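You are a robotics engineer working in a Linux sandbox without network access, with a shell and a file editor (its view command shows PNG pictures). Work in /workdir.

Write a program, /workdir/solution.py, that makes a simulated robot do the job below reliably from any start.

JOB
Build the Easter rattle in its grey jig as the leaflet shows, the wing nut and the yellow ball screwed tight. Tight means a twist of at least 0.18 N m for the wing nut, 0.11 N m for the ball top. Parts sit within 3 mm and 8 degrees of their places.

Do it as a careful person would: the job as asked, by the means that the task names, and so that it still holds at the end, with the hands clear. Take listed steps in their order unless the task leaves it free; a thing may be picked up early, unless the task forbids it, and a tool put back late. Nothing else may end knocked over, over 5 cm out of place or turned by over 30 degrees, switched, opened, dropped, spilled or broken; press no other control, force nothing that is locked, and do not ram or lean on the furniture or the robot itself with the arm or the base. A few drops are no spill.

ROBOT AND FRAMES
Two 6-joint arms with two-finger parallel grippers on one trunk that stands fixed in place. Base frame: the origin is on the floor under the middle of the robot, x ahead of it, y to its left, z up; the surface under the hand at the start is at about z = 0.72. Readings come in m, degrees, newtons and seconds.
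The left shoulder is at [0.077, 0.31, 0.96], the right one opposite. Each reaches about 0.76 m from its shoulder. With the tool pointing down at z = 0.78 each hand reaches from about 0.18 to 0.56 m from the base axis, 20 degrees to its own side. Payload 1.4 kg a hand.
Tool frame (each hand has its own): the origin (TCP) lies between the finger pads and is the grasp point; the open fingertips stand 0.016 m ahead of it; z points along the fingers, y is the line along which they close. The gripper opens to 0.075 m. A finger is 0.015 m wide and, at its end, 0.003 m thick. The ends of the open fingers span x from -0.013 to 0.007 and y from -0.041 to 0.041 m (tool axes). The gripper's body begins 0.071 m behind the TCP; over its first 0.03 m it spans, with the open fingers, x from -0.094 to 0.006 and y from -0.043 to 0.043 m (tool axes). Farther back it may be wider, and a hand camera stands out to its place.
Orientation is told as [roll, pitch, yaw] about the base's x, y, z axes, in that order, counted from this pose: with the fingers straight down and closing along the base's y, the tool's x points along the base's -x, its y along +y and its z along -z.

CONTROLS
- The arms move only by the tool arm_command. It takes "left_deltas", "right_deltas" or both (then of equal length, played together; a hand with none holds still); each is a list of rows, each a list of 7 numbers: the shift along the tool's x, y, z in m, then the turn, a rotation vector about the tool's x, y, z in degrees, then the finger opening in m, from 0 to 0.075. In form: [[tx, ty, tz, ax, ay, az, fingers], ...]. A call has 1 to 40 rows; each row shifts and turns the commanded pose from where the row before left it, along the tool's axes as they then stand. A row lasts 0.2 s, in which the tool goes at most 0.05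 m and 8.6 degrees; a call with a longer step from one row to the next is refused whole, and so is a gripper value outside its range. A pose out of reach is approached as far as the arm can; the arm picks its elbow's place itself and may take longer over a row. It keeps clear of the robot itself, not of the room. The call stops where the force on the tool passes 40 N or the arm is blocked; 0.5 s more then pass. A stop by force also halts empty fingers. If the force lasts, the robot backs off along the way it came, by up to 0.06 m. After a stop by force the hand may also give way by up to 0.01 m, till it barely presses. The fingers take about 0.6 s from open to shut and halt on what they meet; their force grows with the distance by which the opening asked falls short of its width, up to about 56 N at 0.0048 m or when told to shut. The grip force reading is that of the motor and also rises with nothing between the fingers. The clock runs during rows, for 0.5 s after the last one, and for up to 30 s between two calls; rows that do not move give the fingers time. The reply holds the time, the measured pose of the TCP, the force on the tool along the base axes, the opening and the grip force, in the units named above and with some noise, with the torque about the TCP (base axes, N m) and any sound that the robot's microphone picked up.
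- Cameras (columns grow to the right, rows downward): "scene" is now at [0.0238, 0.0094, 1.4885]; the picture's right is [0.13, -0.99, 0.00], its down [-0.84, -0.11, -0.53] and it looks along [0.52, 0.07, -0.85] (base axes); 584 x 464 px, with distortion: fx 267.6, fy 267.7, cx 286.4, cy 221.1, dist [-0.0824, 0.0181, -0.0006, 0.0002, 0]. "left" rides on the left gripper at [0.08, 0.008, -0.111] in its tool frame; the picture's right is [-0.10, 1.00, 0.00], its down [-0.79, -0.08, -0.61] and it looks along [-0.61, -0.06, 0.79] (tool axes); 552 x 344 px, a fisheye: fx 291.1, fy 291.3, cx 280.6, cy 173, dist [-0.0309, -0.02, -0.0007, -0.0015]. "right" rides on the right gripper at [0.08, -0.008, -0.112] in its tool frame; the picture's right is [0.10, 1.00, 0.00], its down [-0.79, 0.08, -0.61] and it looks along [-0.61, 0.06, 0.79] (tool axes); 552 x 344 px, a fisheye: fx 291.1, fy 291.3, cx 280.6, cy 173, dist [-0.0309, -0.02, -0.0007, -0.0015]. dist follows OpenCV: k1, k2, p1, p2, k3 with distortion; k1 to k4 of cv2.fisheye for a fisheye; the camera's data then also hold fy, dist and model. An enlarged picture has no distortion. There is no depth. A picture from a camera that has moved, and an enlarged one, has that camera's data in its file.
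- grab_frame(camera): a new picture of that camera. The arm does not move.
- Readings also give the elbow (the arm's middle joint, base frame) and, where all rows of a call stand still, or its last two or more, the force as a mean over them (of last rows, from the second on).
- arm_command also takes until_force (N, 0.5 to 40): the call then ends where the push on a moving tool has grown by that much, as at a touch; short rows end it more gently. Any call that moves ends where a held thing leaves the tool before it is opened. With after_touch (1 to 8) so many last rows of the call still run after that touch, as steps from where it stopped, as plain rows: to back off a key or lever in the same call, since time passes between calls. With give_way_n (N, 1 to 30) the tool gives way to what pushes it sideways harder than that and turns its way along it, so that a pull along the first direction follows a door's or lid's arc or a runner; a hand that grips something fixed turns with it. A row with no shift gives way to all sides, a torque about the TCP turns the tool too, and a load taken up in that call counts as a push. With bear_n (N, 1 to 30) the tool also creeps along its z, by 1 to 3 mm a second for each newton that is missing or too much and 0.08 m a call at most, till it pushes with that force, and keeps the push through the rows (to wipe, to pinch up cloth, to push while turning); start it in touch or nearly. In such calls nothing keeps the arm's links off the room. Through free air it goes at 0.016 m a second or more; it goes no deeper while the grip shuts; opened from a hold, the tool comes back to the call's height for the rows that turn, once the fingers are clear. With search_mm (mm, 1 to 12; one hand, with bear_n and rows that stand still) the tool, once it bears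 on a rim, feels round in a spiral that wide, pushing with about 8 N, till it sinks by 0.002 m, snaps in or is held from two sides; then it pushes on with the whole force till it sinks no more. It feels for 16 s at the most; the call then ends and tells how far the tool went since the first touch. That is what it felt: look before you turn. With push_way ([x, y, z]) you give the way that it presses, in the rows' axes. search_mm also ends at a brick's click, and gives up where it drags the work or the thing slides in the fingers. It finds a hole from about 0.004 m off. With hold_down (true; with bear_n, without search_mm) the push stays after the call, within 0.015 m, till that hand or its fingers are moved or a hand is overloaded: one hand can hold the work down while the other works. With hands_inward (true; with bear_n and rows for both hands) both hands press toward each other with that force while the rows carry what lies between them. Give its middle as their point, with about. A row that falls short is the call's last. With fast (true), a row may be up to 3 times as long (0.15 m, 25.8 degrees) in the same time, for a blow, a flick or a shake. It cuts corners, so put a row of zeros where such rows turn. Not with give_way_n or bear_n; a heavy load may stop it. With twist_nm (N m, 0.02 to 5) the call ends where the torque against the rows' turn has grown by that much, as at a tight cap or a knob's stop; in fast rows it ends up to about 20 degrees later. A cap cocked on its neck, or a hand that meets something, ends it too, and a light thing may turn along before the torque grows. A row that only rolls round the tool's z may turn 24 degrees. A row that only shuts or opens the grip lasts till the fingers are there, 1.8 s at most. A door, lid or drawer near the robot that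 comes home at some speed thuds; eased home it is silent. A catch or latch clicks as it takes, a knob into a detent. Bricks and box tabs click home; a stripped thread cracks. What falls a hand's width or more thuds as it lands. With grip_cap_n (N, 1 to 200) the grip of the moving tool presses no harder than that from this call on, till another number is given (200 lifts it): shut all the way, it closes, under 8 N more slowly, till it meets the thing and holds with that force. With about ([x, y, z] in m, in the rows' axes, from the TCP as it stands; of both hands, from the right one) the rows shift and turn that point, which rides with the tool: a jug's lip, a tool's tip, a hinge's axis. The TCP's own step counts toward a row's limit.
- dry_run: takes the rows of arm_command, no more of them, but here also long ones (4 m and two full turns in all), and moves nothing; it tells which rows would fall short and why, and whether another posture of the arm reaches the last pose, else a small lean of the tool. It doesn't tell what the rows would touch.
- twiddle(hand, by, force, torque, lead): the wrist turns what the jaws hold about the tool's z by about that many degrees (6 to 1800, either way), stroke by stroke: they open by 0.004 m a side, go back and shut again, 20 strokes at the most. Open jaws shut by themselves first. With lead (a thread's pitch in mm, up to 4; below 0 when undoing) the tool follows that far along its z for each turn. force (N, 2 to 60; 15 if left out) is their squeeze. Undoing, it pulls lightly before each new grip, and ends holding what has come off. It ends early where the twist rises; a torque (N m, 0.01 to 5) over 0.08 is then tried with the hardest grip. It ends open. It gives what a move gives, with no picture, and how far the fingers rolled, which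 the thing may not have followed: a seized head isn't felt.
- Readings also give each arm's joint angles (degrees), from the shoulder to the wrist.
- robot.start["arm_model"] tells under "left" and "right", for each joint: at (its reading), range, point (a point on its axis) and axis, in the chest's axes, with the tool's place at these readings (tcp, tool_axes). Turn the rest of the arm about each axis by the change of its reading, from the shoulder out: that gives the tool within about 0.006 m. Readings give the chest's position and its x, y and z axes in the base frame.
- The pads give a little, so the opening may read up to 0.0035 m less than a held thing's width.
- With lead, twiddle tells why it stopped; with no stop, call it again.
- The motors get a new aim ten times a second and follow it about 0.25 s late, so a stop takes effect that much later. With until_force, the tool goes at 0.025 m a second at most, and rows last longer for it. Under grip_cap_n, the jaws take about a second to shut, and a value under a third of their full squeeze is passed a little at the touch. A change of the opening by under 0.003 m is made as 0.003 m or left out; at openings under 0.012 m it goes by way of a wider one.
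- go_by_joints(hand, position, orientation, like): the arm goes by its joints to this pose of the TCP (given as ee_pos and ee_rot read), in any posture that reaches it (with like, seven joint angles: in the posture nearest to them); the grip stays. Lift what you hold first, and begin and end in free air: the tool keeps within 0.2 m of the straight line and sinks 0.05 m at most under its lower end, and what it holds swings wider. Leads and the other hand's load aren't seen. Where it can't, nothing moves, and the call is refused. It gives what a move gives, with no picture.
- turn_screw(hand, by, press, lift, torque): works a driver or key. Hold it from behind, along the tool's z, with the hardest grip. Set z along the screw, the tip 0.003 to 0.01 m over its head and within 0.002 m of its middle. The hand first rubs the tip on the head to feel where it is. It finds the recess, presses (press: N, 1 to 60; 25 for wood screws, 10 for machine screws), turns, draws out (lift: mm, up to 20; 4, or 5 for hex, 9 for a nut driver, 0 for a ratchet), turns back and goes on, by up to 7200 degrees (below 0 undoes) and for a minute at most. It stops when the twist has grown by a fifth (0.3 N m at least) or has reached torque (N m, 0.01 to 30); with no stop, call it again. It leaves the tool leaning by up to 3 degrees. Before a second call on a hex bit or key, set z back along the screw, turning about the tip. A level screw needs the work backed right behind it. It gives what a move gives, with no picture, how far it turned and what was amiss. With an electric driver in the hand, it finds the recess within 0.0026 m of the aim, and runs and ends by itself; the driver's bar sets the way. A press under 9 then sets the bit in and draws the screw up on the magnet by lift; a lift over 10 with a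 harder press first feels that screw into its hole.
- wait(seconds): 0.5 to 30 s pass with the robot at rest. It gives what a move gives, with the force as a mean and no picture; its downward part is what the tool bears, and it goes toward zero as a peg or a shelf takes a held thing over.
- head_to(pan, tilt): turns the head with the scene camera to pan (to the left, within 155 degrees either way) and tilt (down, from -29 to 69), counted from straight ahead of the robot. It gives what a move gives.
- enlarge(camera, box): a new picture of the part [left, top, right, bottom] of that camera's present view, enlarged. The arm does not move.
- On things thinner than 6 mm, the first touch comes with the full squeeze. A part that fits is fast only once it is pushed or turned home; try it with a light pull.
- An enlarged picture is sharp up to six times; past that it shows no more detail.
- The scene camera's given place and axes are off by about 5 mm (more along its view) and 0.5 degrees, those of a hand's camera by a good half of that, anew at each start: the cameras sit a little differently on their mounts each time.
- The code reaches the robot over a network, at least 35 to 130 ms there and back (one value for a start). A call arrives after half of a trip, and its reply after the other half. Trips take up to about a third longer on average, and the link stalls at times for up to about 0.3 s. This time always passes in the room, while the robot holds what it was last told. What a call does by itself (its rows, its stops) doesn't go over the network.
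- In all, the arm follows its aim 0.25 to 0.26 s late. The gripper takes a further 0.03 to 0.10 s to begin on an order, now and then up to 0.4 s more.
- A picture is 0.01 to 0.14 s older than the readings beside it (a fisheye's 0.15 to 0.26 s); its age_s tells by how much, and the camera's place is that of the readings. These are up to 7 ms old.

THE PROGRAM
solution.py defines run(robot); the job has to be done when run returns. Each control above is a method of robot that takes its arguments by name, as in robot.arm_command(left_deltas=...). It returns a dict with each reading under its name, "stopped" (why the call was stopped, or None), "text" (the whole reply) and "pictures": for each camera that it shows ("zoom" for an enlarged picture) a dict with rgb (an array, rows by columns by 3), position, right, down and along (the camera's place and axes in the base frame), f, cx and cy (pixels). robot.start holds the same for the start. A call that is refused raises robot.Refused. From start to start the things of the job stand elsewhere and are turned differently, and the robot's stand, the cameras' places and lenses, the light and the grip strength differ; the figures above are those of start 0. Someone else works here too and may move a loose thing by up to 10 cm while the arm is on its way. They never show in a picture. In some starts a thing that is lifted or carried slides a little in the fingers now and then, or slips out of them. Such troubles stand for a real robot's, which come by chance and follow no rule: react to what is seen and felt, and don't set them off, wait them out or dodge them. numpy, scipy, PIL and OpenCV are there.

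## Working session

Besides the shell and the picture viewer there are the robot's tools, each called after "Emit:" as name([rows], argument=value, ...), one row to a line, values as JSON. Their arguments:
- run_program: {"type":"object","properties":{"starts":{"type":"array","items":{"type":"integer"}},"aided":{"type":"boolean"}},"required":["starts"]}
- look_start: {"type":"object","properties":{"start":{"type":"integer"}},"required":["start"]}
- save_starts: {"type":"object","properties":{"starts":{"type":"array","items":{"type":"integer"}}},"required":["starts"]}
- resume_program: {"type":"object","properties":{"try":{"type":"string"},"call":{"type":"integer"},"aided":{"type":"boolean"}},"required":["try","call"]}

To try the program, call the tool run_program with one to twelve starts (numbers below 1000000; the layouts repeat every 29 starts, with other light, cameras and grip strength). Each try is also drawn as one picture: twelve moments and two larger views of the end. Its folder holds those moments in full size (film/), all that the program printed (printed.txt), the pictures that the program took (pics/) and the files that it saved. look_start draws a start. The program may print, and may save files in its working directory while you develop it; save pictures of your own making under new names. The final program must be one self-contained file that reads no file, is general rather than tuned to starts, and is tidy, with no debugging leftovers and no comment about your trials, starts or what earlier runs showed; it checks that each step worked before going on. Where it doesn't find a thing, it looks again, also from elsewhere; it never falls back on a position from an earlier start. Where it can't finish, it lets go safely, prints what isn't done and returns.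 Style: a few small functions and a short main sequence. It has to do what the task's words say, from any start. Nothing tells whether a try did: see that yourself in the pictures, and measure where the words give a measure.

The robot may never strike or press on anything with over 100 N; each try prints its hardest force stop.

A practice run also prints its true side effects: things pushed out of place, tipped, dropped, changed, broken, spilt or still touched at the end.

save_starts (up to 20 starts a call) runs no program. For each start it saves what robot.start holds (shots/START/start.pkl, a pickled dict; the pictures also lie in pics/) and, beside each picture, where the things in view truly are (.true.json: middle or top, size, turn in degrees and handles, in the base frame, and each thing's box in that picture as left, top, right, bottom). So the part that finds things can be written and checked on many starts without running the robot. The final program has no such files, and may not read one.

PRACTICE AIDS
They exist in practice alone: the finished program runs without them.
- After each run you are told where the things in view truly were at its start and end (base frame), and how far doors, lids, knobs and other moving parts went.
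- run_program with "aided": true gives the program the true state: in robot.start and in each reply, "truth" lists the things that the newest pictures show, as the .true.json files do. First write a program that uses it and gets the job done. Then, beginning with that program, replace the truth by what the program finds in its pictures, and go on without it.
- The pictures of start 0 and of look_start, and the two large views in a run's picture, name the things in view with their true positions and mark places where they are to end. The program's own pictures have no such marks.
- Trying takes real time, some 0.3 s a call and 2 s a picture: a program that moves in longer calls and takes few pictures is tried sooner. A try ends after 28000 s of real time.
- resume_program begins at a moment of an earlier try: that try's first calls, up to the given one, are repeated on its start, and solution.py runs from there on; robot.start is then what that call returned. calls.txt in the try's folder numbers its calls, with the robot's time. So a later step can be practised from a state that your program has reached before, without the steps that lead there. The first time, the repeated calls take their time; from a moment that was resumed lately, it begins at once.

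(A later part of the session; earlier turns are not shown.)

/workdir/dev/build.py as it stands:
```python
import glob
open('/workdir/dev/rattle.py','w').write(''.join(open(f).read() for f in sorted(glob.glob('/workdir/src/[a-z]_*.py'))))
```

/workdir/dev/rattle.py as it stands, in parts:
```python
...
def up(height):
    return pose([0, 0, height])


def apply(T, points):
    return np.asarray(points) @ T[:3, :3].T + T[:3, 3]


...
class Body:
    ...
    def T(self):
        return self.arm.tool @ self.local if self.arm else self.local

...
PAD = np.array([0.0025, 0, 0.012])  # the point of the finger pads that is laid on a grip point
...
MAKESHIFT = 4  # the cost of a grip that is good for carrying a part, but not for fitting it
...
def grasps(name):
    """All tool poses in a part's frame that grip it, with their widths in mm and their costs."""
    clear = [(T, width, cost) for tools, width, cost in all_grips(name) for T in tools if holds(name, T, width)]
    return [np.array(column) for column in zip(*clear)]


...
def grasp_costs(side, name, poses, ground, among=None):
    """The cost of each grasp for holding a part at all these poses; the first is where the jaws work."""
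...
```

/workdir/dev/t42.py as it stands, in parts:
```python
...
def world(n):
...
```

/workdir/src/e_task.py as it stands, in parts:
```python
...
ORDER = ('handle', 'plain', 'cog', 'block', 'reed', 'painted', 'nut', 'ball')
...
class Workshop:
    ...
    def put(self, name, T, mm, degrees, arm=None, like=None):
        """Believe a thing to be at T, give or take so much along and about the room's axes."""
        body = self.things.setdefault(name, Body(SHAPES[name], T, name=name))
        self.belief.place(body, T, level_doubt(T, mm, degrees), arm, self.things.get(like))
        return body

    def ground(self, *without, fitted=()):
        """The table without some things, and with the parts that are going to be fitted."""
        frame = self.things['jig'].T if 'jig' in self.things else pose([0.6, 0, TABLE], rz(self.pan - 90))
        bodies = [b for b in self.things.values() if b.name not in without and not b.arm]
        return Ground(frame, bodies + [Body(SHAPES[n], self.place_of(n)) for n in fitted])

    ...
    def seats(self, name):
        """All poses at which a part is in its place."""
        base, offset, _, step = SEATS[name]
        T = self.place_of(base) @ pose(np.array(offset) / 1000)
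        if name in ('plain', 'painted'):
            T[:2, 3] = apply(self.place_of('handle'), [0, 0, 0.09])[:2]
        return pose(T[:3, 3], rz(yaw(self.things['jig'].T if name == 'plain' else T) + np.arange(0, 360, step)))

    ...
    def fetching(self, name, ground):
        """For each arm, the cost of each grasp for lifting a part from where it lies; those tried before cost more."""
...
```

```bash
cd /workdir; cat src/c_plan.py
```

```text
# ---------------------------------------------------------------- planning grasps

WORK_AREA = np.c_[oblong(-0.46, 0.58, -0.25, 0.2), np.zeros(4)]  # in the jig's frame
SAFE_HEIGHT = TABLE + 0.17
PAD = np.array([0.0025, 0, 0.012])  # the point of the finger pads that is laid on a grip point
STAND_OFF = 0.1  # from how far a hand reaches for what the other holds
MAKESHIFT = 4  # the cost of a grip that is good for carrying a part, but not for fitting it


class Ground:
    """Height maps of what stands on the table, widened for each class of hand points."""
    CLEARANCES = ((2, 0.0008), (2, 0.003), (7, 0.005))  # sideways in mm, upward in m

    def __init__(self, frame, bodies):
        self.back = pose([0.6, 0.5, 0]) @ inv(frame)
        height = np.zeros((1400, 900), np.float32)
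        for body in bodies:
            i, j, z = self.cells(self.back @ body.T, body.shape.cloud(0.0012))
            np.maximum.at(height, (i, j), np.float32(z))
        self.beds = cv2.erode(cv2.dilate(height, np.ones((5, 5))), np.ones((11, 11)))
        if bodies:  # the next workplace, and the leaflets behind the work
            height[1160:, 300:] = 0.14
            height = np.maximum(height, np.float32(np.clip((np.arange(900) - 650) * 0.004, 0, 0.3)))
        self.taken = height > 0
        self.maps = np.array([cv2.dilate(height, np.ones((2 * r + 1, 2 * r + 1))) + lift for r, lift in self.CLEARANCES])

    @staticmethod
    def cells(T, points):
        x, y, z = np.moveaxis(np.float32(T[..., :3, :3]) @ np.float32(points.T) + np.float32(T[..., :3, 3:]), -2, 0)
        return np.int32(x * 1000).clip(0, 1399), np.int32(y * 1000).clip(0, 899), z

    def room(self, T, points, classes):
        """The least height to spare under points that ride with each of the poses T."""
        i, j, z = self.cells(self.back @ T, points)
        return (z - self.maps[classes, i, j]).min(-1)

    def bed(self, view, shape, T, lift, tip):
        """Lift a thing along the line of sight, and let it sink and tip (radians a step) until it rests."""
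        R, centre = T[:3, :3], shape.cloud(0.004).mean(0)
        points = np.r_[shape.corners, shape.cloud(0.004)] - centre
        pixel, z = view.pixels(apply(T, centre)), apply(T, centre)[2] + lift
        for _ in range(4):
            i, j, height = self.cells(self.back @ pose(view.on_level(pixel, z), R), points)
            x, y, _ = R @ points.T
            rise, *turn = linprog([1, 0, 0], np.c_[-np.ones_like(x), -y, x], height - self.beds[i, j],
                                  bounds=[(None, None), (-tip, tip), (-tip, tip)]).x
            R, z = rot([*turn, 0]) @ R, z + rise
        return pose(view.on_level(pixel, z), R) @ pose(-centre)

    def elbow_room(self, T, points):
        """How far points that ride with the poses T keep from all things, the table's edges and the jig's shadow."""
        free = np.uint8(~self.taken)
        free[:185] = free[:, :280] = free[480:870, 500:] = 0
        return cv2.distanceTransform(free, cv2.DIST_L2, 3)[self.cells(self.back @ T, points)[:2]].min(-1) / 1000

    def admits(self, tools, widths, extra):
        """Whether the hand is clear at each tool pose, with its jaws wider than the grip by extra (mm)."""
        clear = np.zeros(len(tools), bool)
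        for width in np.unique(widths):
            for k in np.array_split(np.flatnonzero(widths == width), len(tools) // 500 + 1):
                clear[k] = self.room(tools[k], *hand_points(min(width + extra, 75))) > 0
        return clear


def sure_grips(name):
    """Where to grip a part for fitting it: (a point in mm, the direction of closing in degrees, cost)."""
    faces = [((x, 0, z), 90, abs(x - 78) / 40 + max(z - 4, 0) / 5) for x in range(18, 160, 15) for z in (4, 5.7, 7.2)]
    return dict(
        handle=[((0, 0, z), a, cost) for z, cost in ((36, 1), (50, 0), (58, 0.2), (92, 1.5)) for a in (0, 90)],
        plain=faces + [((164, 0, 36), a, MAKESHIFT) for a in range(0, 180, 15)],
        cog=[((0, 0, z), a, z / 20) for z in (10, 15, 19) for a in np.arange(22.5, 180, 45)],
        block=[((x, 0, z), 90, abs(x - 148) / 20 + z / 20) for x in (136, 148, 160) for z in (12, 18)]
        + [((148, 0, z), 0, 2 + z / 20) for z in (12, 18)],
        reed=[((x, 0, z), 90, abs(x) / 30 + z / 20) for x in (-45, -30, -15, 0, 15) for z in (12, 17)],
        painted=faces,
        nut=[((0, 0, 12), 0, 0), ((0, 0, 10), 0, 0.2), ((0, 0, 8), 90, 1)],
        ball=[((0, 0, z), a, z / 10 - 1.1) for z in (11, 16) for a in range(0, 180, 15)])[name]


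def jaws_round(name, frame, pitches, radius):
    """Tool poses that close on a part along a frame's x axis, and the part's width (mm) within a radius of that axis."""
    near = apply(inv(frame), SHAPES[name].cloud(0.001))
    span = near[norm(near[:, 1:], axis=1) < radius, 0]
    R = np.concatenate([frame[:3, :3] @ rz(-90) @ ry(pitches) @ flip for flip in rz([0, 180])])
    return pose(apply(frame, [(span.min() + span.max()) / 2, 0, 0]) - R @ PAD, R), round(np.ptp(span) * 1000)


def all_grips(name):
    """Sets of (tool poses, width, cost): the sure grips, and makeshift ones from all sides however the part lies."""
    for point, direction, cost in sure_grips(name):
        yield *jaws_round(name, pose(np.divide(point, 1000), rz(direction)), np.arange(0, 360, 5), 0.005), cost
    shape = SHAPES[name]
    ways = ([0], range(0, 180, 15), (-25, 0, 25)) if shape.length < 0.1 else ((-0.04, 0.04), [90], [0])
    for attitude, shift, direction, slant in itertools.product(ATTITUDES[name] if name != 'handle' else [], *ways):
        lying = resting(shape, attitude, np.array([shift, 0]), 0)
        x, _, z = apply(lying, shape.cloud(0.002)).T
        top = z[abs(x) < 0.01].max()
        frame = pose([0, 0, max(top - 0.009, 0)], rz(direction) @ ry(slant))
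        tools, width = jaws_round(name, inv(lying) @ frame, np.arange(130, 235, 5), 0.011)
        if width < 64:
            tools = lying @ tools
            tools[:, 2, 3] += (min(0.2 * top, 0.002) - lowest(tools, fingers(width + (14 if top > 0.02 else 6)))).clip(0)
            yield inv(lying) @ tools, width, MAKESHIFT + 2 * abs(np.sin(np.radians(2 * direction))) + abs(slant) / 12


@functools.lru_cache(None)
def grasps(name):
    """All tool poses in a part's frame that grip it, with their widths in mm and their costs."""
    clear = [(T, width, cost) for tools, width, cost in all_grips(name) for T in tools if holds(name, T, width)]
    return [np.array(column) for column in zip(*clear)]


def holds(name, tool, width):
    """Whether a grasp lays both pads on a part and keeps the hand off the rest of it."""
    x, y, z = apply(inv(tool), SHAPES[name].cloud(0.002)).T * 1000
    in_palm = (z < -55) & (x < 13) & (x > -102) & (abs(y) < 50) | (norm([x - 87, y, z + 120], axis=0) < 30)
    in_finger = (abs(y) > width / 2 + 2.5) & (abs(y) < width / 2 + 30) & (z < 17) & (x < 8) & (x > z - 23)
    between = y[(z < 15) & (x < 7) & (x > z - 21)]
    return not (in_palm | in_finger).any() and len(between) > 0 and np.ptp(between) > width / 2


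def strain(side, tools):
    """A cost for tool poses that lean far, look level or near a joint limit; infinite out of reach or at the trunk."""
    spare = slack(side, tools)
    lean = np.degrees(np.arccos(-tools[..., 2, 2].clip(-1, 1)))
    backward = np.degrees(np.arcsin(tools[..., 2, 0].clip(0, 1)))
    sight = np.degrees(np.arcsin(tools[..., 2, :3] @ [0.53, 0, -0.84]))
    cost = ((lean - 15) / 30) ** 2 + backward / 20 + np.maximum(20 - sight, 0) / 8
    cost += np.maximum(20 - spare, 0) ** 2 / 80 + np.maximum(8 - spare, 0)
    x, y, z = np.moveaxis(tools[..., :3, :] @ WRIST, -1, 0)
    return np.where((spare > 0) & (lean < 97) & ((x > 0.21) | (abs(y) > 0.17) | (z > 0.93)), cost, np.inf)


def grasp_costs(side, name, poses, ground, among=None):
    """The cost of each grasp for holding a part at all these poses; the first is where the jaws work."""
    tools, widths, _ = grasps(name)
    cost = np.full(len(tools), np.inf)
    k = np.flatnonzero((poses[0] @ tools)[:, 2, 2] < -0.17 if among is None else among)
    cost[k] = np.max([strain(side, T @ tools[k]) for T in poses], axis=0)
    checks = [(poses[0], 6, np.inf), (poses[0], 1, np.inf), *[(T, 16, np.inf) for T in poses[2:]], (poses[0], 12, 1.5)]
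    for T, extra, penalty in checks:
        k = np.flatnonzero(np.isfinite(cost))
        cost[k[~ground.admits(T @ tools[k], widths[k], extra)]] += penalty
    return cost


def stopovers(part, jig, ground):
    """Free poses on the table at which a part can be set down, and their costs. Small parts right themselves."""
    shape, count, turns = part.shape, 80000, [UPRIGHT]
    if part.T[2, 2] < 0.8:
        turns += [*ATTITUDES[part.name][:3], *[rx(a) for a in (10, 20, 30) if shape.size < 0.1]]
    turn = RANDOM.integers(len(turns), size=count)
    rests = np.array([resting(shape, R, np.zeros(2), 0) for R in turns])
    places = RANDOM.uniform([-0.4, -0.21, 0], [0.54, 0.1, 0], (count, 3))
    spots = jig @ pose(places, rz(RANDOM.uniform(0, 360, count))) @ rests[turn]
    points = thin(shape.cloud(0.002), 0.012)
    room = np.concatenate([ground.elbow_room(some, points) for some in np.split(spots, 10)])
    keep = np.flatnonzero(room > 0.012)[:3000]
    return spots[keep], 3 * np.exp(-room[keep] / 0.03) + 2 * np.arccos(spots[keep, 2, 2].clip(-1, 1))


def cheapest(options):
    return min(options, key=lambda option: option[0])


def shortlist(cost, spread):
    """Some of the grasps that are within a spread of the cheapest."""
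    return np.argsort(cost + spread * RANDOM.random(len(cost)))[:min(np.isfinite(cost).sum(), 25)]


def best_stopover(part, jig, ground, fetch, deliver):
    """The cheapest (cost, side, grasp, pose) for setting a part down between a grasp of fetch and one of deliver."""
    tools, widths, own = grasps(part.name)
    spots, total = stopovers(part, jig, ground)
    bare, ups = Ground(jig, []), (inv(jig) @ spots)[:, 2].round(4)

    def options(costs):
        """For each spot the best cost, side and grasp. A skew grip is no good for tipping the part."""
        best = np.tile([np.inf, 0, 0], (len(spots), 1))
        for upward, (side, cost) in itertools.product(np.unique(ups, axis=0), costs.items()):
            cost = cost + 10 * (own - MAKESHIFT).clip(0) * (1 - upward[:3] @ part.T[2, :3])
            rows, k = np.flatnonzero((ups == upward).all(1)), np.flatnonzero(np.isfinite(cost))
            at = spots[rows[0]] @ tools[k]
            cost[k[(at[:, 2, 2] > -0.17) | ~bare.admits(at, widths[k], 12)]] = np.inf
            k = shortlist(cost, 2)
            if len(k):
                at = spots[rows, None] @ tools[k]
                sums = cost[k] + np.maximum(strain(side, at), strain(side, up(0.04) @ at))
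                found = np.c_[sums.min(1), np.full(len(rows), side), k[sums.argmin(1)]]
                best[rows] = np.where(found[:, :1] < best[rows, :1], found, best[rows])
        return best

    first, second = options(fetch), options(deliver)
    total = total + first[:, 0] + np.minimum(second[:, 0], 30)
    for n in np.argsort(total)[:np.isfinite(total).sum()]:
        k = np.int32([first[n, 2], second[n, 2]] if np.isfinite(second[n, 0]) else [first[n, 2]])
        if ground.admits(spots[n] @ tools[k], widths[k], 14).all():
            return total[n], int(first[n, 1]), k[0], spots[n]
    return np.inf, 0, 0, None


def laying(side, part, jig, ground):
    """The cost of each sure grasp from above for setting a part down upright, where it has a choice of spots."""
    tools, _, own = grasps(part.name)
    spots, cost = stopovers(part, jig, ground)[0], np.full(len(own), np.inf)
    k = np.flatnonzero((own < MAKESHIFT) & (tools[:, 2, 2] < -0.85))
    at = spots[spots[:, 2, 2] > 0.99][:400, None] @ tools[k]
    if len(at) > 8:
        cost[k] = own[k] + np.sort(np.maximum(strain(side, at), strain(side, up(0.04) @ at)), axis=0)[8]
    return cost


def best_handover(name, jig, fetch, deliver):
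    """The cheapest (cost, side, grasp, pose, second grasp) for passing a part to the other hand in the air."""
    tools, widths, _ = grasps(name)
    places, turns = RANDOM.uniform([-0.15, -0.2, 0.2], [0.3, -0.08, 0.3], (6000, 3)), RANDOM.normal(size=(6000, 4))
    spots = jig @ pose(places, Rotation.from_quat(turns).as_matrix()) @ pose(-SHAPES[name].middle)
    spots = spots[lowest(spots, SHAPES[name]) > SAFE_HEIGHT]

    def holders(side, costs):
        """Some grasps, each with the hand's points and its cost at every spot; the hand keeps to its own side."""
        for k in shortlist(costs[side], 15):
            at = spots @ tools[k]
            cost = np.maximum(strain(side, at), strain(side, at @ up(-STAND_OFF))) + costs[side][k]
            yield k, cKDTree(apply(tools[k], hand_points(widths[k] + 24)[0])), np.where(side * at[:, 1, 2] < -0.2, cost, np.inf)

    ways = [(np.inf, 0, 0, None, 0)]
    for side in fetch:
        for (a, giver, first), (b, taker, second) in itertools.product(holders(side, fetch), holders(-side, deliver)):
            if not giver.count_neighbors(taker, 0.02):
                ways.append(((first + second).min(), side, a, spots[(first + second).argmin()], b))
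    return cheapest(ways)
```

```bash
cd /workdir; cat src/d_arm.py
```

```text
# ---------------------------------------------------------------- the arms

WRIST_FRICTION = 0.06  # N m
LOW_PASS = 0.055  # how high a low route passes over everything within its berth
BERTH = pose(0.015 * np.mgrid[-3:4, -3:4, :1].reshape(3, -1).T)


def tool_reading(reply, name):
    return pose(reply[name + '_ee_pos'], Rotation.from_euler('xyz', reply[name + '_ee_rot'], True).as_matrix() @ DOWN)


def camera_pose(picture):
    return pose(picture['position'], rot(rotvec(np.c_[picture['right'], picture['down'], picture['along']])))


def enlarged(robot, name, camera, points):
    """An enlarged picture of the part of a camera's view that holds these points."""
    lens, P = camera.lens, apply(inv(camera.T), points)
    off_axis = np.arctan2(norm(P[:, :2], axis=1), P[:, 2])[:, None]
    r = off_axis if lens['model'] == 'fisheye' else np.tan(off_axis.clip(0, 1))
    uv = lens['f'] * unit(P[:, :2]) * r * (1 + lens['dist'][0] * r ** 2 + lens['dist'][1] * r ** 4) + (lens['cx'], lens['cy'])
    size = np.array(lens['rgb'].shape[1::-1])
    lo = uv.min(0).clip(0, size - 60)
    hi = uv.max(0).clip(lo + 60, size)
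    return robot.enlarge(camera=name, box=[int(v) for v in (*lo, *hi)])['pictures']['zoom']


def rows_along(aim, poses, opening, stride=0.04):
    """Rows, rounded as the robot rounds them, that lead from the aim through the poses; and the aim at their end."""
    rows = []
    for T in poses:
        d = twist(inv(aim) @ T)
        count = max(int(np.ceil(max(norm(d[:3]) / stride, np.degrees(norm(d[3:])) / 8.2))), 1)
        for left in range(count, 0, -1):
            d = twist(inv(aim) @ T) / left
            shift, turn = d[:3].round(4), np.degrees(d[3:]).round(2)
            rows.append([*shift.tolist(), *turn.tolist(), opening])
            aim = aim @ pose(shift, rot(np.radians(turn)))
    return rows, aim


class Arm:
    """An arm: `aim` is the commanded pose, `read` the reading, and `tool` the believed true pose.

    Its errors are six joint offsets, six joints' give under gravity, and a shift and turn of its base.
    """

    def __init__(self, robot, name, belief):
        self.robot, self.name, self.side, self.belief = robot, name, SIDES[name], belief
        self.errors, self.opening = np.zeros(16), 0.075
        self.held = self.grasp = self.source = None
        self.reply = robot.start
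        self.mount = inv(tool_reading(robot.start, name)) @ camera_pose(robot.start['pictures'][name])
        self.camera = Body(None, self.mount, self)
        self.camera.lens = robot.start['pictures'][name]
        belief.enrol(self.camera, doubt(3.5, 0.3))
        belief.enrol(self, self.first_doubt())
        self.aim = self.read = tool_reading(robot.start, name)
        self.correct(0)

    def first_doubt(self):
        """The joints may be off by degrees, yet over the table the fingertips are off by millimetres only."""
        information = np.diag(np.r_[np.radians([1, 1, 1.3, 2, 2, 2, 0.01, 0.2, 0.3, 0.8, 0.8, 0.8]), [0.003] * 3, 0.005] ** -2)
        for x, y in ((0.35, 0), (0.35, 0.4), (0.52, 0.2)):
            self.read = pose([x, y * self.side, 0.8], ry(-25) @ DOWN)
            self.correct(0)
            shift = (adjoint(pose(-self.read[:3, 3])) @ self.motion())[:3]
            information += shift.T @ shift / 0.01 ** 2
        return inv(information)

    @property
    def width(self):
        return self.reply[self.name + '_width']

    @property
    def torque(self):
        """The torque against a clockwise turn about the vertical, beyond the joints' own friction."""
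        return self.reply[self.name + '_wrist_torque'][2] - WRIST_FRICTION

    @property
    def jaws(self):
        return Body(fingers(round(self.width * 1000, 1)), np.eye(4), self, 'fingers')

    @property
    def blinds(self):
        """What of the arm may stand between a camera and the work."""
        ends = apply(self.base, self.points[2:4])
        along = unit(ends[1] - ends[0])
        forearm = pose(ends[0], np.c_[self.axes[3], np.cross(along, self.axes[3]), along])
        return [Body(HAND, self.tool), Body(FOREARM_SHAPE, forearm)]

    @property
    def base(self):
        return pose(self.errors[12:15], rot([0, 0, self.errors[15]]))

    def loads(self, q):
        """The torque of the arm's weight on each joint."""
        T, points, axes = chain(self.side, q)
        places = [points[1], points[1:3].mean(0), points[2:4].mean(0), points[3], points[5], apply(T, [-0.03, 0, -0.1])]
        weights = np.outer([0, 1.4, 1.0, 0.4, 0.4, 0.8], [0, 0, -9.81])
        return np.array([np.cross(places[j:] - points[j], weights[j:]).sum(0) @ axes[j] for j in range(6)])

    def correct(self, d):
        self.errors = self.errors + d
        q = joints(self.side, self.read)
        self.load = self.loads(q)
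        T, self.points, self.axes = chain(self.side, q + self.errors[:6] + self.errors[6:12] * self.load)
        self.tool = self.base @ T @ inv(chain(self.side, q)[0]) @ self.read

    def motion(self):
        turns = np.c_[np.cross(self.points, self.axes), self.axes].T
        return np.c_[turns, turns * self.load, np.eye(6)[:, [0, 1, 2, 5]]]

    def reading_at(self, T):
        """What the arm will read when its tool truly is at T, or as near to it as the joints go."""
        q = joints(self.side, inv(self.base) @ T)
        return chain(self.side, (q - self.errors[:6] - self.errors[6:12] * self.loads(q)).clip(*RANGE))[0]

    def distrust(self, amount):
        self.belief.loosen(self, amount * np.diag(np.r_[np.radians([0.1] * 3 + [0.2] * 3), np.zeros(10)] ** 2))

    def note(self, read):
        """Take a new reading; the farther the arm went, the less its errors are known."""
        d = twist(inv(self.read) @ read)
        self.distrust(min(norm(d[:3]) / 0.15 + norm(d[3:]), 1.5) + 0.03)
        self.read = read
        self.correct(0)

    def send(self, aims, stride=0.04):
        """Lead the aim through poses. Where the robot stops or falls short, it aims at where it has got to."""
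        rows, aim = rows_along(self.aim, aims, self.opening, stride)
        rows.append([0] * 6 + [self.opening])
        for k in range(0, len(rows), 40):
            self.reply = self.robot.arm_command(**{self.name + '_deltas': rows[k:k + 40]})
            self.note(tool_reading(self.reply, self.name))
            if self.reply['stopped'] or 'out of reach' in self.reply['text']:
                aim = self.read
                break
        self.aim = aim
        if self.reply['stopped']:
            raise Trouble(f"the {self.name} arm was stopped: {self.reply['stopped']}")

    def follow(self, poses, stride=0.04):
        self.send([self.reading_at(T) for T in poses], stride)

    def go(self, T, stride=0.02):
        """Go in a straight line."""
        d = twist(inv(self.tool) @ T)
        count = int(norm(d[:3]) / 0.02) + 1
        self.follow([self.tool @ untwist(d * k / count) for k in range(1, count + 1)], stride)

    def settle(self, T, within=0.001):
        """Work off what the joints' friction has left of the way to T, unless something bears the hand."""
        lead = np.zeros(3)
        for _ in range(4):
            error = (T - self.tool)[:3, 3]
            if self.reply[self.name + '_ft_force'][2] > 4:
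                error[2] = 0
            if norm(error) < within:
                break
            lead = (lead + 0.7 * error).clip(-0.007, 0.007)
            self.follow([pose(lead) @ T])

    def relax(self):
        """Stop pushing sideways."""
        self.follow([up(-0.001) @ self.tool])

    def mean_torque(self):
        readings = []
        for _ in range(4):
            self.send([])
            readings.append(self.torque)
        return np.mean(readings)

    def set_jaws(self, opening):
        self.opening = float(np.clip(opening, 0, 0.075))
        self.send([])

    def riders(self):
        """Points on the hand and on what it holds, in the tool's frame."""
        points = thin(hand_points(75)[0], 0.015)
        return np.r_[points, apply(self.held.local, thin(self.held.shape.cloud(0.002), 0.008))] if self.held else points

    def shortfall(self, T, points, ground):
        """How far T lies too low for travel. A small part, which could roll away, is carried close over the ground."""
        need = SAFE_HEIGHT - apply(T, points)[:, 2].min()
        if ground and self.held and self.held.shape.size < 0.1:
            need = min(need, LOW_PASS - ground.room(BERTH @ T, points, 2).min())
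        return max(need, 0)

    def above(self, T, points, ground=None):
        """T, raised toward the height for travel as far as the arm reaches."""
        raised = pose(np.outer(np.linspace(0, self.shortfall(T, points, ground), 12), [0, 0, 1])) @ T
        return raised[max(np.cumprod(slack(self.side, raised) > -3).sum() - 1, 0)]

    def travel(self, T, ground):
        """Rise, swing over everything on the table, and come down to T."""
        points = self.riders()
        start, end = self.above(self.tool, points, ground), self.above(T, points, ground)
        a, b = joints(self.side, start), joints(self.side, end)
        share = np.linspace(0, 1, int(np.degrees(abs(b - a).max()) / 6) + 3)
        for tuck in np.radians([0, 15, 30, 45]):
            path = []
            for q in a + np.outer(share, b - a) + np.outer(np.sin(np.pi * share), [0, -0.6, 1, -0.4, 0, 0]) * tuck:
                while self.shortfall(chain(self.side, q)[0], points, ground) > 0.001:
                    q[1] -= 0.02
                path.append(chain(self.side, q)[0])
            if ground.room(np.array(path), points, 2).min() > 0.01:
                break
        self.go(start)
        self.follow([*path[:1] * 2, *path, *path[-1:], end])
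        lag = twist(inv(self.read) @ self.aim)
        if norm(lag[:3]) > 0.008 or norm(lag[3:]) > 0.03:
            self.aim = self.read
        self.go(T)

    def park(self, pan, ground):
        """Leave the work area and the head camera's view."""
        R = rz(55 * self.side + pan / 2)
        T = pose([0.06, 0.3 * self.side, 0.97] + 0.25 * R[:, 0], R @ DOWN)
        if norm((self.tool - T)[:3, 3]) > 0.04:
            self.travel(T, ground)

    def view(self, points):
        """The hand camera's view of some points. A high force reading tells that a joint may still be sliding."""
        if norm(self.reply[self.name + '_ft_force']) > 5:
            self.send([])
        picture = enlarged(self.robot, self.name, self.camera, points)
        self.note(camera_pose(picture) @ inv(self.mount))
        return View([picture], self.camera)
```

```bash
cd /workdir; for r in 045 049 052 054; do for d in runs/${r}_*; do s=${d##*start}; echo "$r $s L$((s%29)): $(grep -E '^Trouble|Not done' $d/printed.txt | sed 's/Trouble: the //' | cut -c1-60 | tr '\n' ';' | cut -c1-260)"; done; done; grep -n "HAND\b\|PALM\|def hand_points\|def fingers" -A3 src/a_geometry.py | head -70
```

```text
045 132 L16: 
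045 146 L1: 
045 164 L19: 
045 167 L22: right arm was stopped: stopped in row 8 (right hand): the he;nut was not found;nut was not found;nut was not found;nut was not found;nut was not found;nut was not found;nut was not found;Not done: nut, ball;
045 179 L5: 
045 194 L20: 
045 199 L25: 
045 211 L8: 
045 244 L12: 
045 27 L27: 
045 275 L14: 
045 28 L28: left arm was stopped: stopped in row 7 (left hand): the held;painted does not go into its place;
049 290 L0: 
049 312 L22: 
049 321 L2: 
049 351 L3: 
049 381 L4: 
049 412 L6: 
049 442 L7: left arm was stopped: stopped in row 2 (left hand): the held;
049 473 L9: 
049 503 L10: Not done: plain, cog, block, reed, painted, nut, ball;
049 533 L11: 
049 564 L13: 
049 595 L15: 
052 619 L10: 
052 626 L17: 
052 656 L18: 
052 688 L21: 
052 719 L23: 
052 749 L24: Trouble: no grasp reaches the reed;
052 780 L26: 
052 810 L27: 
052 840 L28: left arm was stopped: stopped in row 8 (left hand): the held;right arm was stopped: stopped in row 8 (right hand): the he;Trouble: no grasp reaches the nut;Trouble: no grasp reaches the nut;Trouble: no grasp reaches the nut;Trouble: no grasp reaches the nut;Tr
052 857 L16: 
052 889 L19: 
052 924 L25: Trouble: no grasp reaches the reed;
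054 1010 L24: 
054 1040 L25: painted does not go into its place;painted does not go into its place;
054 1072 L28: block does not show in the hand;painted does not go into its place;nut does not go into its place;left arm was stopped: stopped in row 4 (left hand): the held;nut has not come down on its spot;nut has not come down on its spot;nut has not come down on its spot
054 1093 L20: left arm was stopped: stopped in row 8 (left hand): the held;
054 1104 L2: 
054 1138 L7: 
054 1170 L10: 
054 1202 L13: 
054 1235 L17: 
054 1269 L22: 
054 1280 L4: left arm was stopped: stopped in row 5 (left hand): the held;right arm was stopped: stopped in row 5 (right hand): the he;left arm was stopped: stopped in row 10 (left hand): the hel;
054 1317 L12: 
226:def fingers(width_mm):
227-    """Both fingers in the tool's frame: (z, far edge, thickness) from the palm to the tips."""
228-    levels = [(-61, -95.4, 25.5), (-54.7, -95.4, 24.5), (-49, -74, 23.5), (-38, -53.4, 19),
229-              (-20, -36.9, 11.4), (-10.1, -28.5, 7.5), (14.5, -6.2, 3.2), (16, -4.2, 2.9)]
--
235:PALM = Shape(prism(oblong(-90, 7, -45, 45), -88, -61))
236:HAND = Shape(PALM.placed(np.eye(4)), turned([(30, -205), (30, -88)], -44, n=12),
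237-             prism(oblong(-20, 80, -12, 12), -122, -110), prism(oblong(-17, 8, -20, 20), -161, -136, R=ry(-37.7)))
238-FOREARM_SHAPE = Shape(prism(square(70), 0, 290))
239-
--
242:def hand_points(width_mm):
243-    """Points on the hand, and for each the class of clearance it needs: least at the fingertips."""
244-    jaws = fingers(width_mm).cloud(0.003)
245-    groups = [jaws[jaws[:, 2] > -0.005], thin(jaws[(jaws[:, 2] <= -0.005) & (jaws[:, 2] > -0.04)], 0.006),
246:              thin(np.r_[jaws[jaws[:, 2] <= -0.04], HAND.cloud(0.006)], 0.012)]
247-    return np.concatenate(groups), np.repeat([0, 1, 2], [len(g) for g in groups])
248-
249-
```

```bash
cd /workdir/dev; cat t42.py; cat solution_wrapper.py; cat final.py; cat ed.py
```

```text
"""ideal-arm simulation of the real step logic: t42.py layout:seed ... ; layout r<N> = random"""
import sys,json,pickle,time,glob
import rattle as r
from rattle import *
np.set_printoptions(precision=3,suppress=True,linewidth=200)
TN=dict(nut='wing nut',ball='ball top',handle='rattle handle',plain='plain cheek',cog='cog wheel',block='slotted end block',reed='wooden reed',painted='painted cheek')
JIG={0:(.515,.12),15:(.515,.12),16:(.565,.12),17:(.515,.12),18:(.515,.07),19:(.515,.07),20:(.565,.27),21:(.515,.12),22:(.565,.07),23:(.515,.12),24:(.515,.17),25:(.565,.22),26:(.515,.22),8:(.565,.22),4:(.515,.12)}
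try: JIG.update(json.load(open('jigs.json'),object_hook=lambda d:{int(k):v for k,v in d.items()}))
except FileNotFoundError: pass
class Ortho:
    def pixels(s,X): return X[:2]
    def on_level(s,p,z): return np.r_[p,z]
class Fake:
    Refused=KeyboardInterrupt
    def __init__(s,n): s.start=pickle.load(open(f'/workdir/shots/{n}/start.pkl','rb'))
class Ideal(Workshop):
    def survey(s):
        for n,T in s.where.items():
            if n not in s.things: s.put(n,T,1,1)
    def scout(s,*a): pass
    def screw(s,n): pass
    def pick(s,arm,name,k):
        s.tried[name].append(k); part=s.things[name]; s.log.append(f'{name}:{arm.name[0]}')
        arm.tool=part.T@grasps(name)[0][k]
        arm.source,arm.grasp,arm.held=part.T,k,s.put(name,part.T,1,1,arm); return True
    def leave(s,arm,T):
        n=arm.held.name; sl=slack(arm.side,T@grasps(n)[0][arm.grasp]); arm.held=None; s.put(n,T,1,1); s.where[n]=T
        if sl<3: s.log[-1]+=f'(slack {sl:.0f})'
    def set_down(s,arm,spot):
        s.log[-1]+='>SOURCE' if spot is arm.source else '>table'; s.leave(arm,spot)
    def fit(s,arm,seat): s.leave(arm,seat)
    def hand_over(s,giver,spot,k,**more):
        t=s.arms[-giver.side]; n=giver.held.name; t.tool=spot@grasps(n)[0][k]; s.log[-1]+='>HAND'
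        t.held,t.grasp,t.source,giver.held=s.put(n,spot,1,1,t),k,giver.source,None
        s.after_hand_over(t,**more)
    def after_hand_over(s,t,refuge=None):
        if refuge is not None: t.source=refuge
        s.unload(t,True)
def world(n):
    tr={}
    for c in('scene','left','right'):
        for t in json.load(open(f'/workdir/shots/{n}/pics/000_{c}.true.json'))['things']: tr[t['name']]=t
    w=Ideal(Fake(n)); w.log=[]; w.put('jig',pose([*JIG[n][:2],TABLE],rz(JIG[n][2] if len(JIG[n])>2 else -90)),1,1)
    for k,v in TN.items():
        R=rz(tr[v]['yaw'])@(rx(90) if k=='nut' else np.eye(3)); w.put(k,pose(np.array(tr[v]['centre'])-R@SHAPES[k].middle,R),1,1)
    for k in ('nut','ball','cog','block'): b=w.things[k]; w.put(k,resting(b.shape,b.T[:3,:3],b.centre[:3,3]),1,1)
    w.put('rack',w.things['handle'].T@inv(IN_RACK['handle']),1,1)
    c=w.things['painted'].centre
    w.put('rest',resting(SHAPES['rest'],rz(yaw(c)),apply(c,[0,.045,0])),1,1)
    w.put('plain',w.ground('plain').bed(Ortho(),SHAPES['plain'],w.things['plain'].T,0,0.2),1,1)
    return w
def rand_world(seed):
    g=np.random.default_rng(seed); w=world(g.choice(list(JIG))); J=w.things['jig'].T
    for k in ('cog','block','nut','ball','plain'): del w.things[k]
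    pts=lambda b: apply(b.T,thin(b.shape.cloud(.002),.004))[:,:2]
    gap=lambda k,T,skip=(): cKDTree(np.concatenate([pts(b) for b in w.things.values() if b.name not in skip])).query(pts(Body(SHAPES[k],T)))[0].min()
    home=apply(w.things['rest'].centre,[0,.045,0])
    while True:
        T=resting(SHAPES['plain'],rz(g.uniform(0,360)),home+np.r_[g.uniform(-.12,.12,2),0],TABLE+.02)
        if gap('plain',T,['rest'])>0.005 and apply(inv(J)@T,SHAPES['plain'].corners)[:,1].max()<.14: break
    w.put('plain',w.ground().bed(Ortho(),SHAPES['plain'],T,0,0.2),1,1)
    for k in ('cog','block','nut','ball'):
        while True:
            T=resting(SHAPES[k],rz(g.uniform(0,360))@(FACING if k=='nut' else np.eye(3)),apply(J,[g.uniform(-.25,.42),g.uniform(-.19,.12),0]))
            if gap(k,T)>0.02: break
        w.put(k,T,1,1)
    return w
def play(w):
    w.where={n:b.T for n,b in w.things.items()}; bad=0
    for _ in range(40):
        if len(w.done)==8: return True
        try: w.step()
        except Trouble as t:
            w.log.append('TROUBLE'); bad+=1
            if bad>=2: w.log.append(f'{t} at {(inv(w.things["jig"].T)@w.where[ORDER[len(w.done)]])[:2,3]} jig {w.things["jig"].T[:2,3]}'); return False
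if __name__=='__main__':
    for a in sys.argv[1:]:
        n,_,seed=a.partition(':'); r.RANDOM=np.random.default_rng(int(seed or 0)); t0=time.time()
        w=rand_world(int(n[1:])) if n[0]=='r' else world(int(n))
        ok=play(w); print(a,'ok' if ok else 'FAIL',f'{time.time()-t0:.0f}s',' '.join(l for l in w.log if '>' in l or ':' not in l or '(' in l),flush=True)
import sys
sys.path.insert(0,'/workdir/dev')
from wrap import *
def run(robot): main(robot, most=4)
"""rattle.py without the development hooks -> solution.py"""
import re,sys
s=open('/workdir/dev/rattle.py').read()
s=s[:s.index('\n\ndef SAVE(')]
s=''.join(l for l in s.splitlines(True) if not re.match(r'\s*(SAVE|trace|NOTE)\(',l))
a="        self.take_back(absent)\n        return view\n"; assert a in s
s=s.replace(a,a.replace("        return view\n",""))
assert not re.search(r'SAVE|trace|TRUTH|NOTE',s)
open(sys.argv[1] if len(sys.argv)>1 else '/workdir/solution.py','w').write(s); compile(s,'x','exec')
def sub(f,a,b):
    f='/workdir/src/'+[x for x in ('a_geometry','b_vision','c_plan','d_arm','e_task') if x[0]==f][0]+'.py' if len(f)==1 else f
    s=open(f).read(); assert s.count(a)==1,(f,s.count(a),a); open(f,'w').write(s.replace(a,b))
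```

```bash
cd /workdir/dev; export PYTHONPATH=.:$PYTHONPATH OMP_NUM_THREADS=1 OPENBLAS_NUM_THREADS=1; python build.py; cat > t50.py <<'E'
"""direct cost of painted grasps by camera side"""
from t42 import *
for n in range(29):
    w=world(n)
    for p in ORDER[:5]:
        w.put(p,w.seats(p)[0],1,1); w.done.append(p)
    name='painted'; tools,_,own=grasps(name)
    fetch=w.fetching(name,w.ground(name)); G=w.seats(name)[0]; entry=up(.027); ground=w.ground(name)
    out=[]
    for s in (1,-1):
        c=fetch[s]+grasp_costs(s,name,[G,entry@G],ground,own<MAKESHIFT)
        for m,lab in ((tools[:,0,0]<0,'cog'),(tools[:,0,0]>0,'blk')):
            k=np.where(m,c,np.inf).argmin()
            out.append(f"{'L' if s==1 else 'R'}-{lab} {np.where(m,c,np.inf).min():5.1f} x{apply(tools[k],PAD)[0]*1000:4.0f} p{np.degrees(np.arcsin(-tools[k][2,0])):4.0f}")
    print(n,w.things['jig'].T[:2,3],' | '.join(out))
E
python t50.py
```

```text
0 [0.515 0.12 ] L-cog  11.0 x 153 p  35 | L-blk   5.3 x  18 p -15 | R-cog   inf x  18 p  -0 | R-blk  10.4 x 153 p  55
1 [0.515 0.22 ] L-cog   inf x  18 p  -0 | L-blk   1.9 x  78 p -10 | R-cog   inf x  18 p  -0 | R-blk   inf x  18 p  -0
2 [0.515 0.07 ] L-cog   0.9 x  78 p  35 | L-blk  11.5 x  18 p -25 | R-cog   inf x  18 p  -0 | R-blk   3.0 x 138 p  35
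3 [0.565 0.17 ] L-cog   inf x  18 p  -0 | L-blk  23.9 x 108 p -20 | R-cog   inf x  18 p  -0 | R-blk   inf x  18 p  -0
4 [0.515 0.12 ] L-cog   inf x  18 p  -0 | L-blk   8.3 x  18 p  -5 | R-cog   inf x  18 p  -0 | R-blk   inf x  18 p  -0
5 [0.515 0.22 ] L-cog   inf x  18 p  -0 | L-blk   2.9 x  63 p   5 | R-cog   inf x  18 p  -0 | R-blk   inf x  18 p  -0
6 [0.515 0.12 ] L-cog   0.8 x  78 p  25 | L-blk   5.3 x  18 p -15 | R-cog   inf x  18 p  -0 | R-blk  10.4 x 153 p  55
7 [0.515 0.12 ] L-cog   inf x  18 p  -0 | L-blk   5.3 x  18 p -15 | R-cog   inf x  18 p  -0 | R-blk   inf x  18 p  -0
8 [0.565 0.22 ] L-cog   inf x  18 p  -0 | L-blk   5.1 x 108 p -25 | R-cog   inf x  18 p  -0 | R-blk   inf x  18 p  -0
9 [0.515 0.07 ] L-cog   0.9 x  78 p  35 | L-blk  11.5 x  18 p -25 | R-cog   inf x  18 p  -0 | R-blk   inf x  18 p  -0
10 [0.515 0.07 ] L-cog   1.8 x  78 p  35 | L-blk  11.5 x  18 p -25 | R-cog   inf x  18 p  -0 | R-blk   inf x  18 p  -0
11 [0.565 0.22 ] L-cog  19.7 x 138 p  40 | L-blk   4.2 x  78 p -25 | R-cog   inf x  18 p  -0 | R-blk   inf x  18 p  -0
12 [0.515 0.12 ] L-cog   inf x  18 p  -0 | L-blk  10.6 x  18 p  -0 | R-cog   inf x  18 p  -0 | R-blk   inf x  18 p  -0
13 [ 0.591 -0.208] L-cog   inf x  18 p  -0 | L-blk   inf x  18 p  -0 | R-cog   inf x  18 p  -0 | R-blk   3.4 x 153 p  35
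14 [0.515 0.17 ] L-cog   5.5 x 138 p  25 | L-blk   3.5 x  48 p -10 | R-cog   inf x  18 p  -0 | R-blk   inf x  18 p  -0
15 [0.515 0.12 ] L-cog   inf x  18 p  -0 | L-blk  10.6 x  18 p  -0 | R-cog   inf x  18 p  -0 | R-blk   inf x  18 p  -0
16 [0.565 0.12 ] L-cog   5.3 x  63 p  45 | L-blk   5.5 x  48 p -25 | R-cog   inf x  18 p  -0 | R-blk   8.7 x 153 p  50
17 [0.515 0.12 ] L-cog   9.8 x 153 p  35 | L-blk   5.3 x  18 p -15 | R-cog   inf x  18 p  -0 | R-blk   7.3 x 153 p  45
18 [0.515 0.07 ] L-cog   3.0 x  93 p  35 | L-blk  11.5 x  18 p -25 | R-cog   inf x  18 p  -0 | R-blk   8.3 x 153 p  50
19 [0.515 0.07 ] L-cog   7.7 x 108 p  35 | L-blk  11.6 x  18 p -25 | R-cog   inf x  18 p  -0 | R-blk   inf x  18 p  -0
20 [0.565 0.27 ] L-cog   7.5 x 153 p  40 | L-blk   5.2 x 108 p -25 | R-cog   inf x  18 p  -0 | R-blk   inf x  18 p  -0
21 [0.515 0.12 ] L-cog   inf x  18 p  -0 | L-blk   5.6 x  18 p -15 | R-cog   inf x  18 p  -0 | R-blk  12.1 x 153 p  55
22 [0.565 0.07 ] L-cog   inf x  18 p  -0 | L-blk   inf x  18 p  -0 | R-cog   inf x  18 p  -0 | R-blk   inf x  18 p  -0
23 [0.515 0.12 ] L-cog   0.7 x  78 p  25 | L-blk   5.3 x  18 p -15 | R-cog   inf x  18 p  -0 | R-blk   inf x  18 p  -0
24 [0.515 0.17 ] L-cog   6.6 x 138 p  25 | L-blk   3.2 x  48 p -10 | R-cog   inf x  18 p  -0 | R-blk   inf x  18 p  -0
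25 [0.565 0.22 ] L-cog   inf x  18 p  -0 | L-blk   8.7 x 153 p -25 | R-cog   inf x  18 p  -0 | R-blk   inf x  18 p  -0
26 [0.515 0.22 ] L-cog   inf x  18 p  -0 | L-blk   2.8 x  63 p   5 | R-cog   inf x  18 p  -0 | R-blk   inf x  18 p  -0
27 [0.565 0.07 ] L-cog   inf x  18 p  -0 | L-blk   inf x  18 p  -0 | R-cog   inf x  18 p  -0 | R-blk   9.6 x 153 p  50
28 [0.515 0.22 ] L-cog   2.7 x  93 p  15 | L-blk   1.9 x  78 p -10 | R-cog   inf x  18 p  -0 | R-blk   inf x  18 p  -0
```

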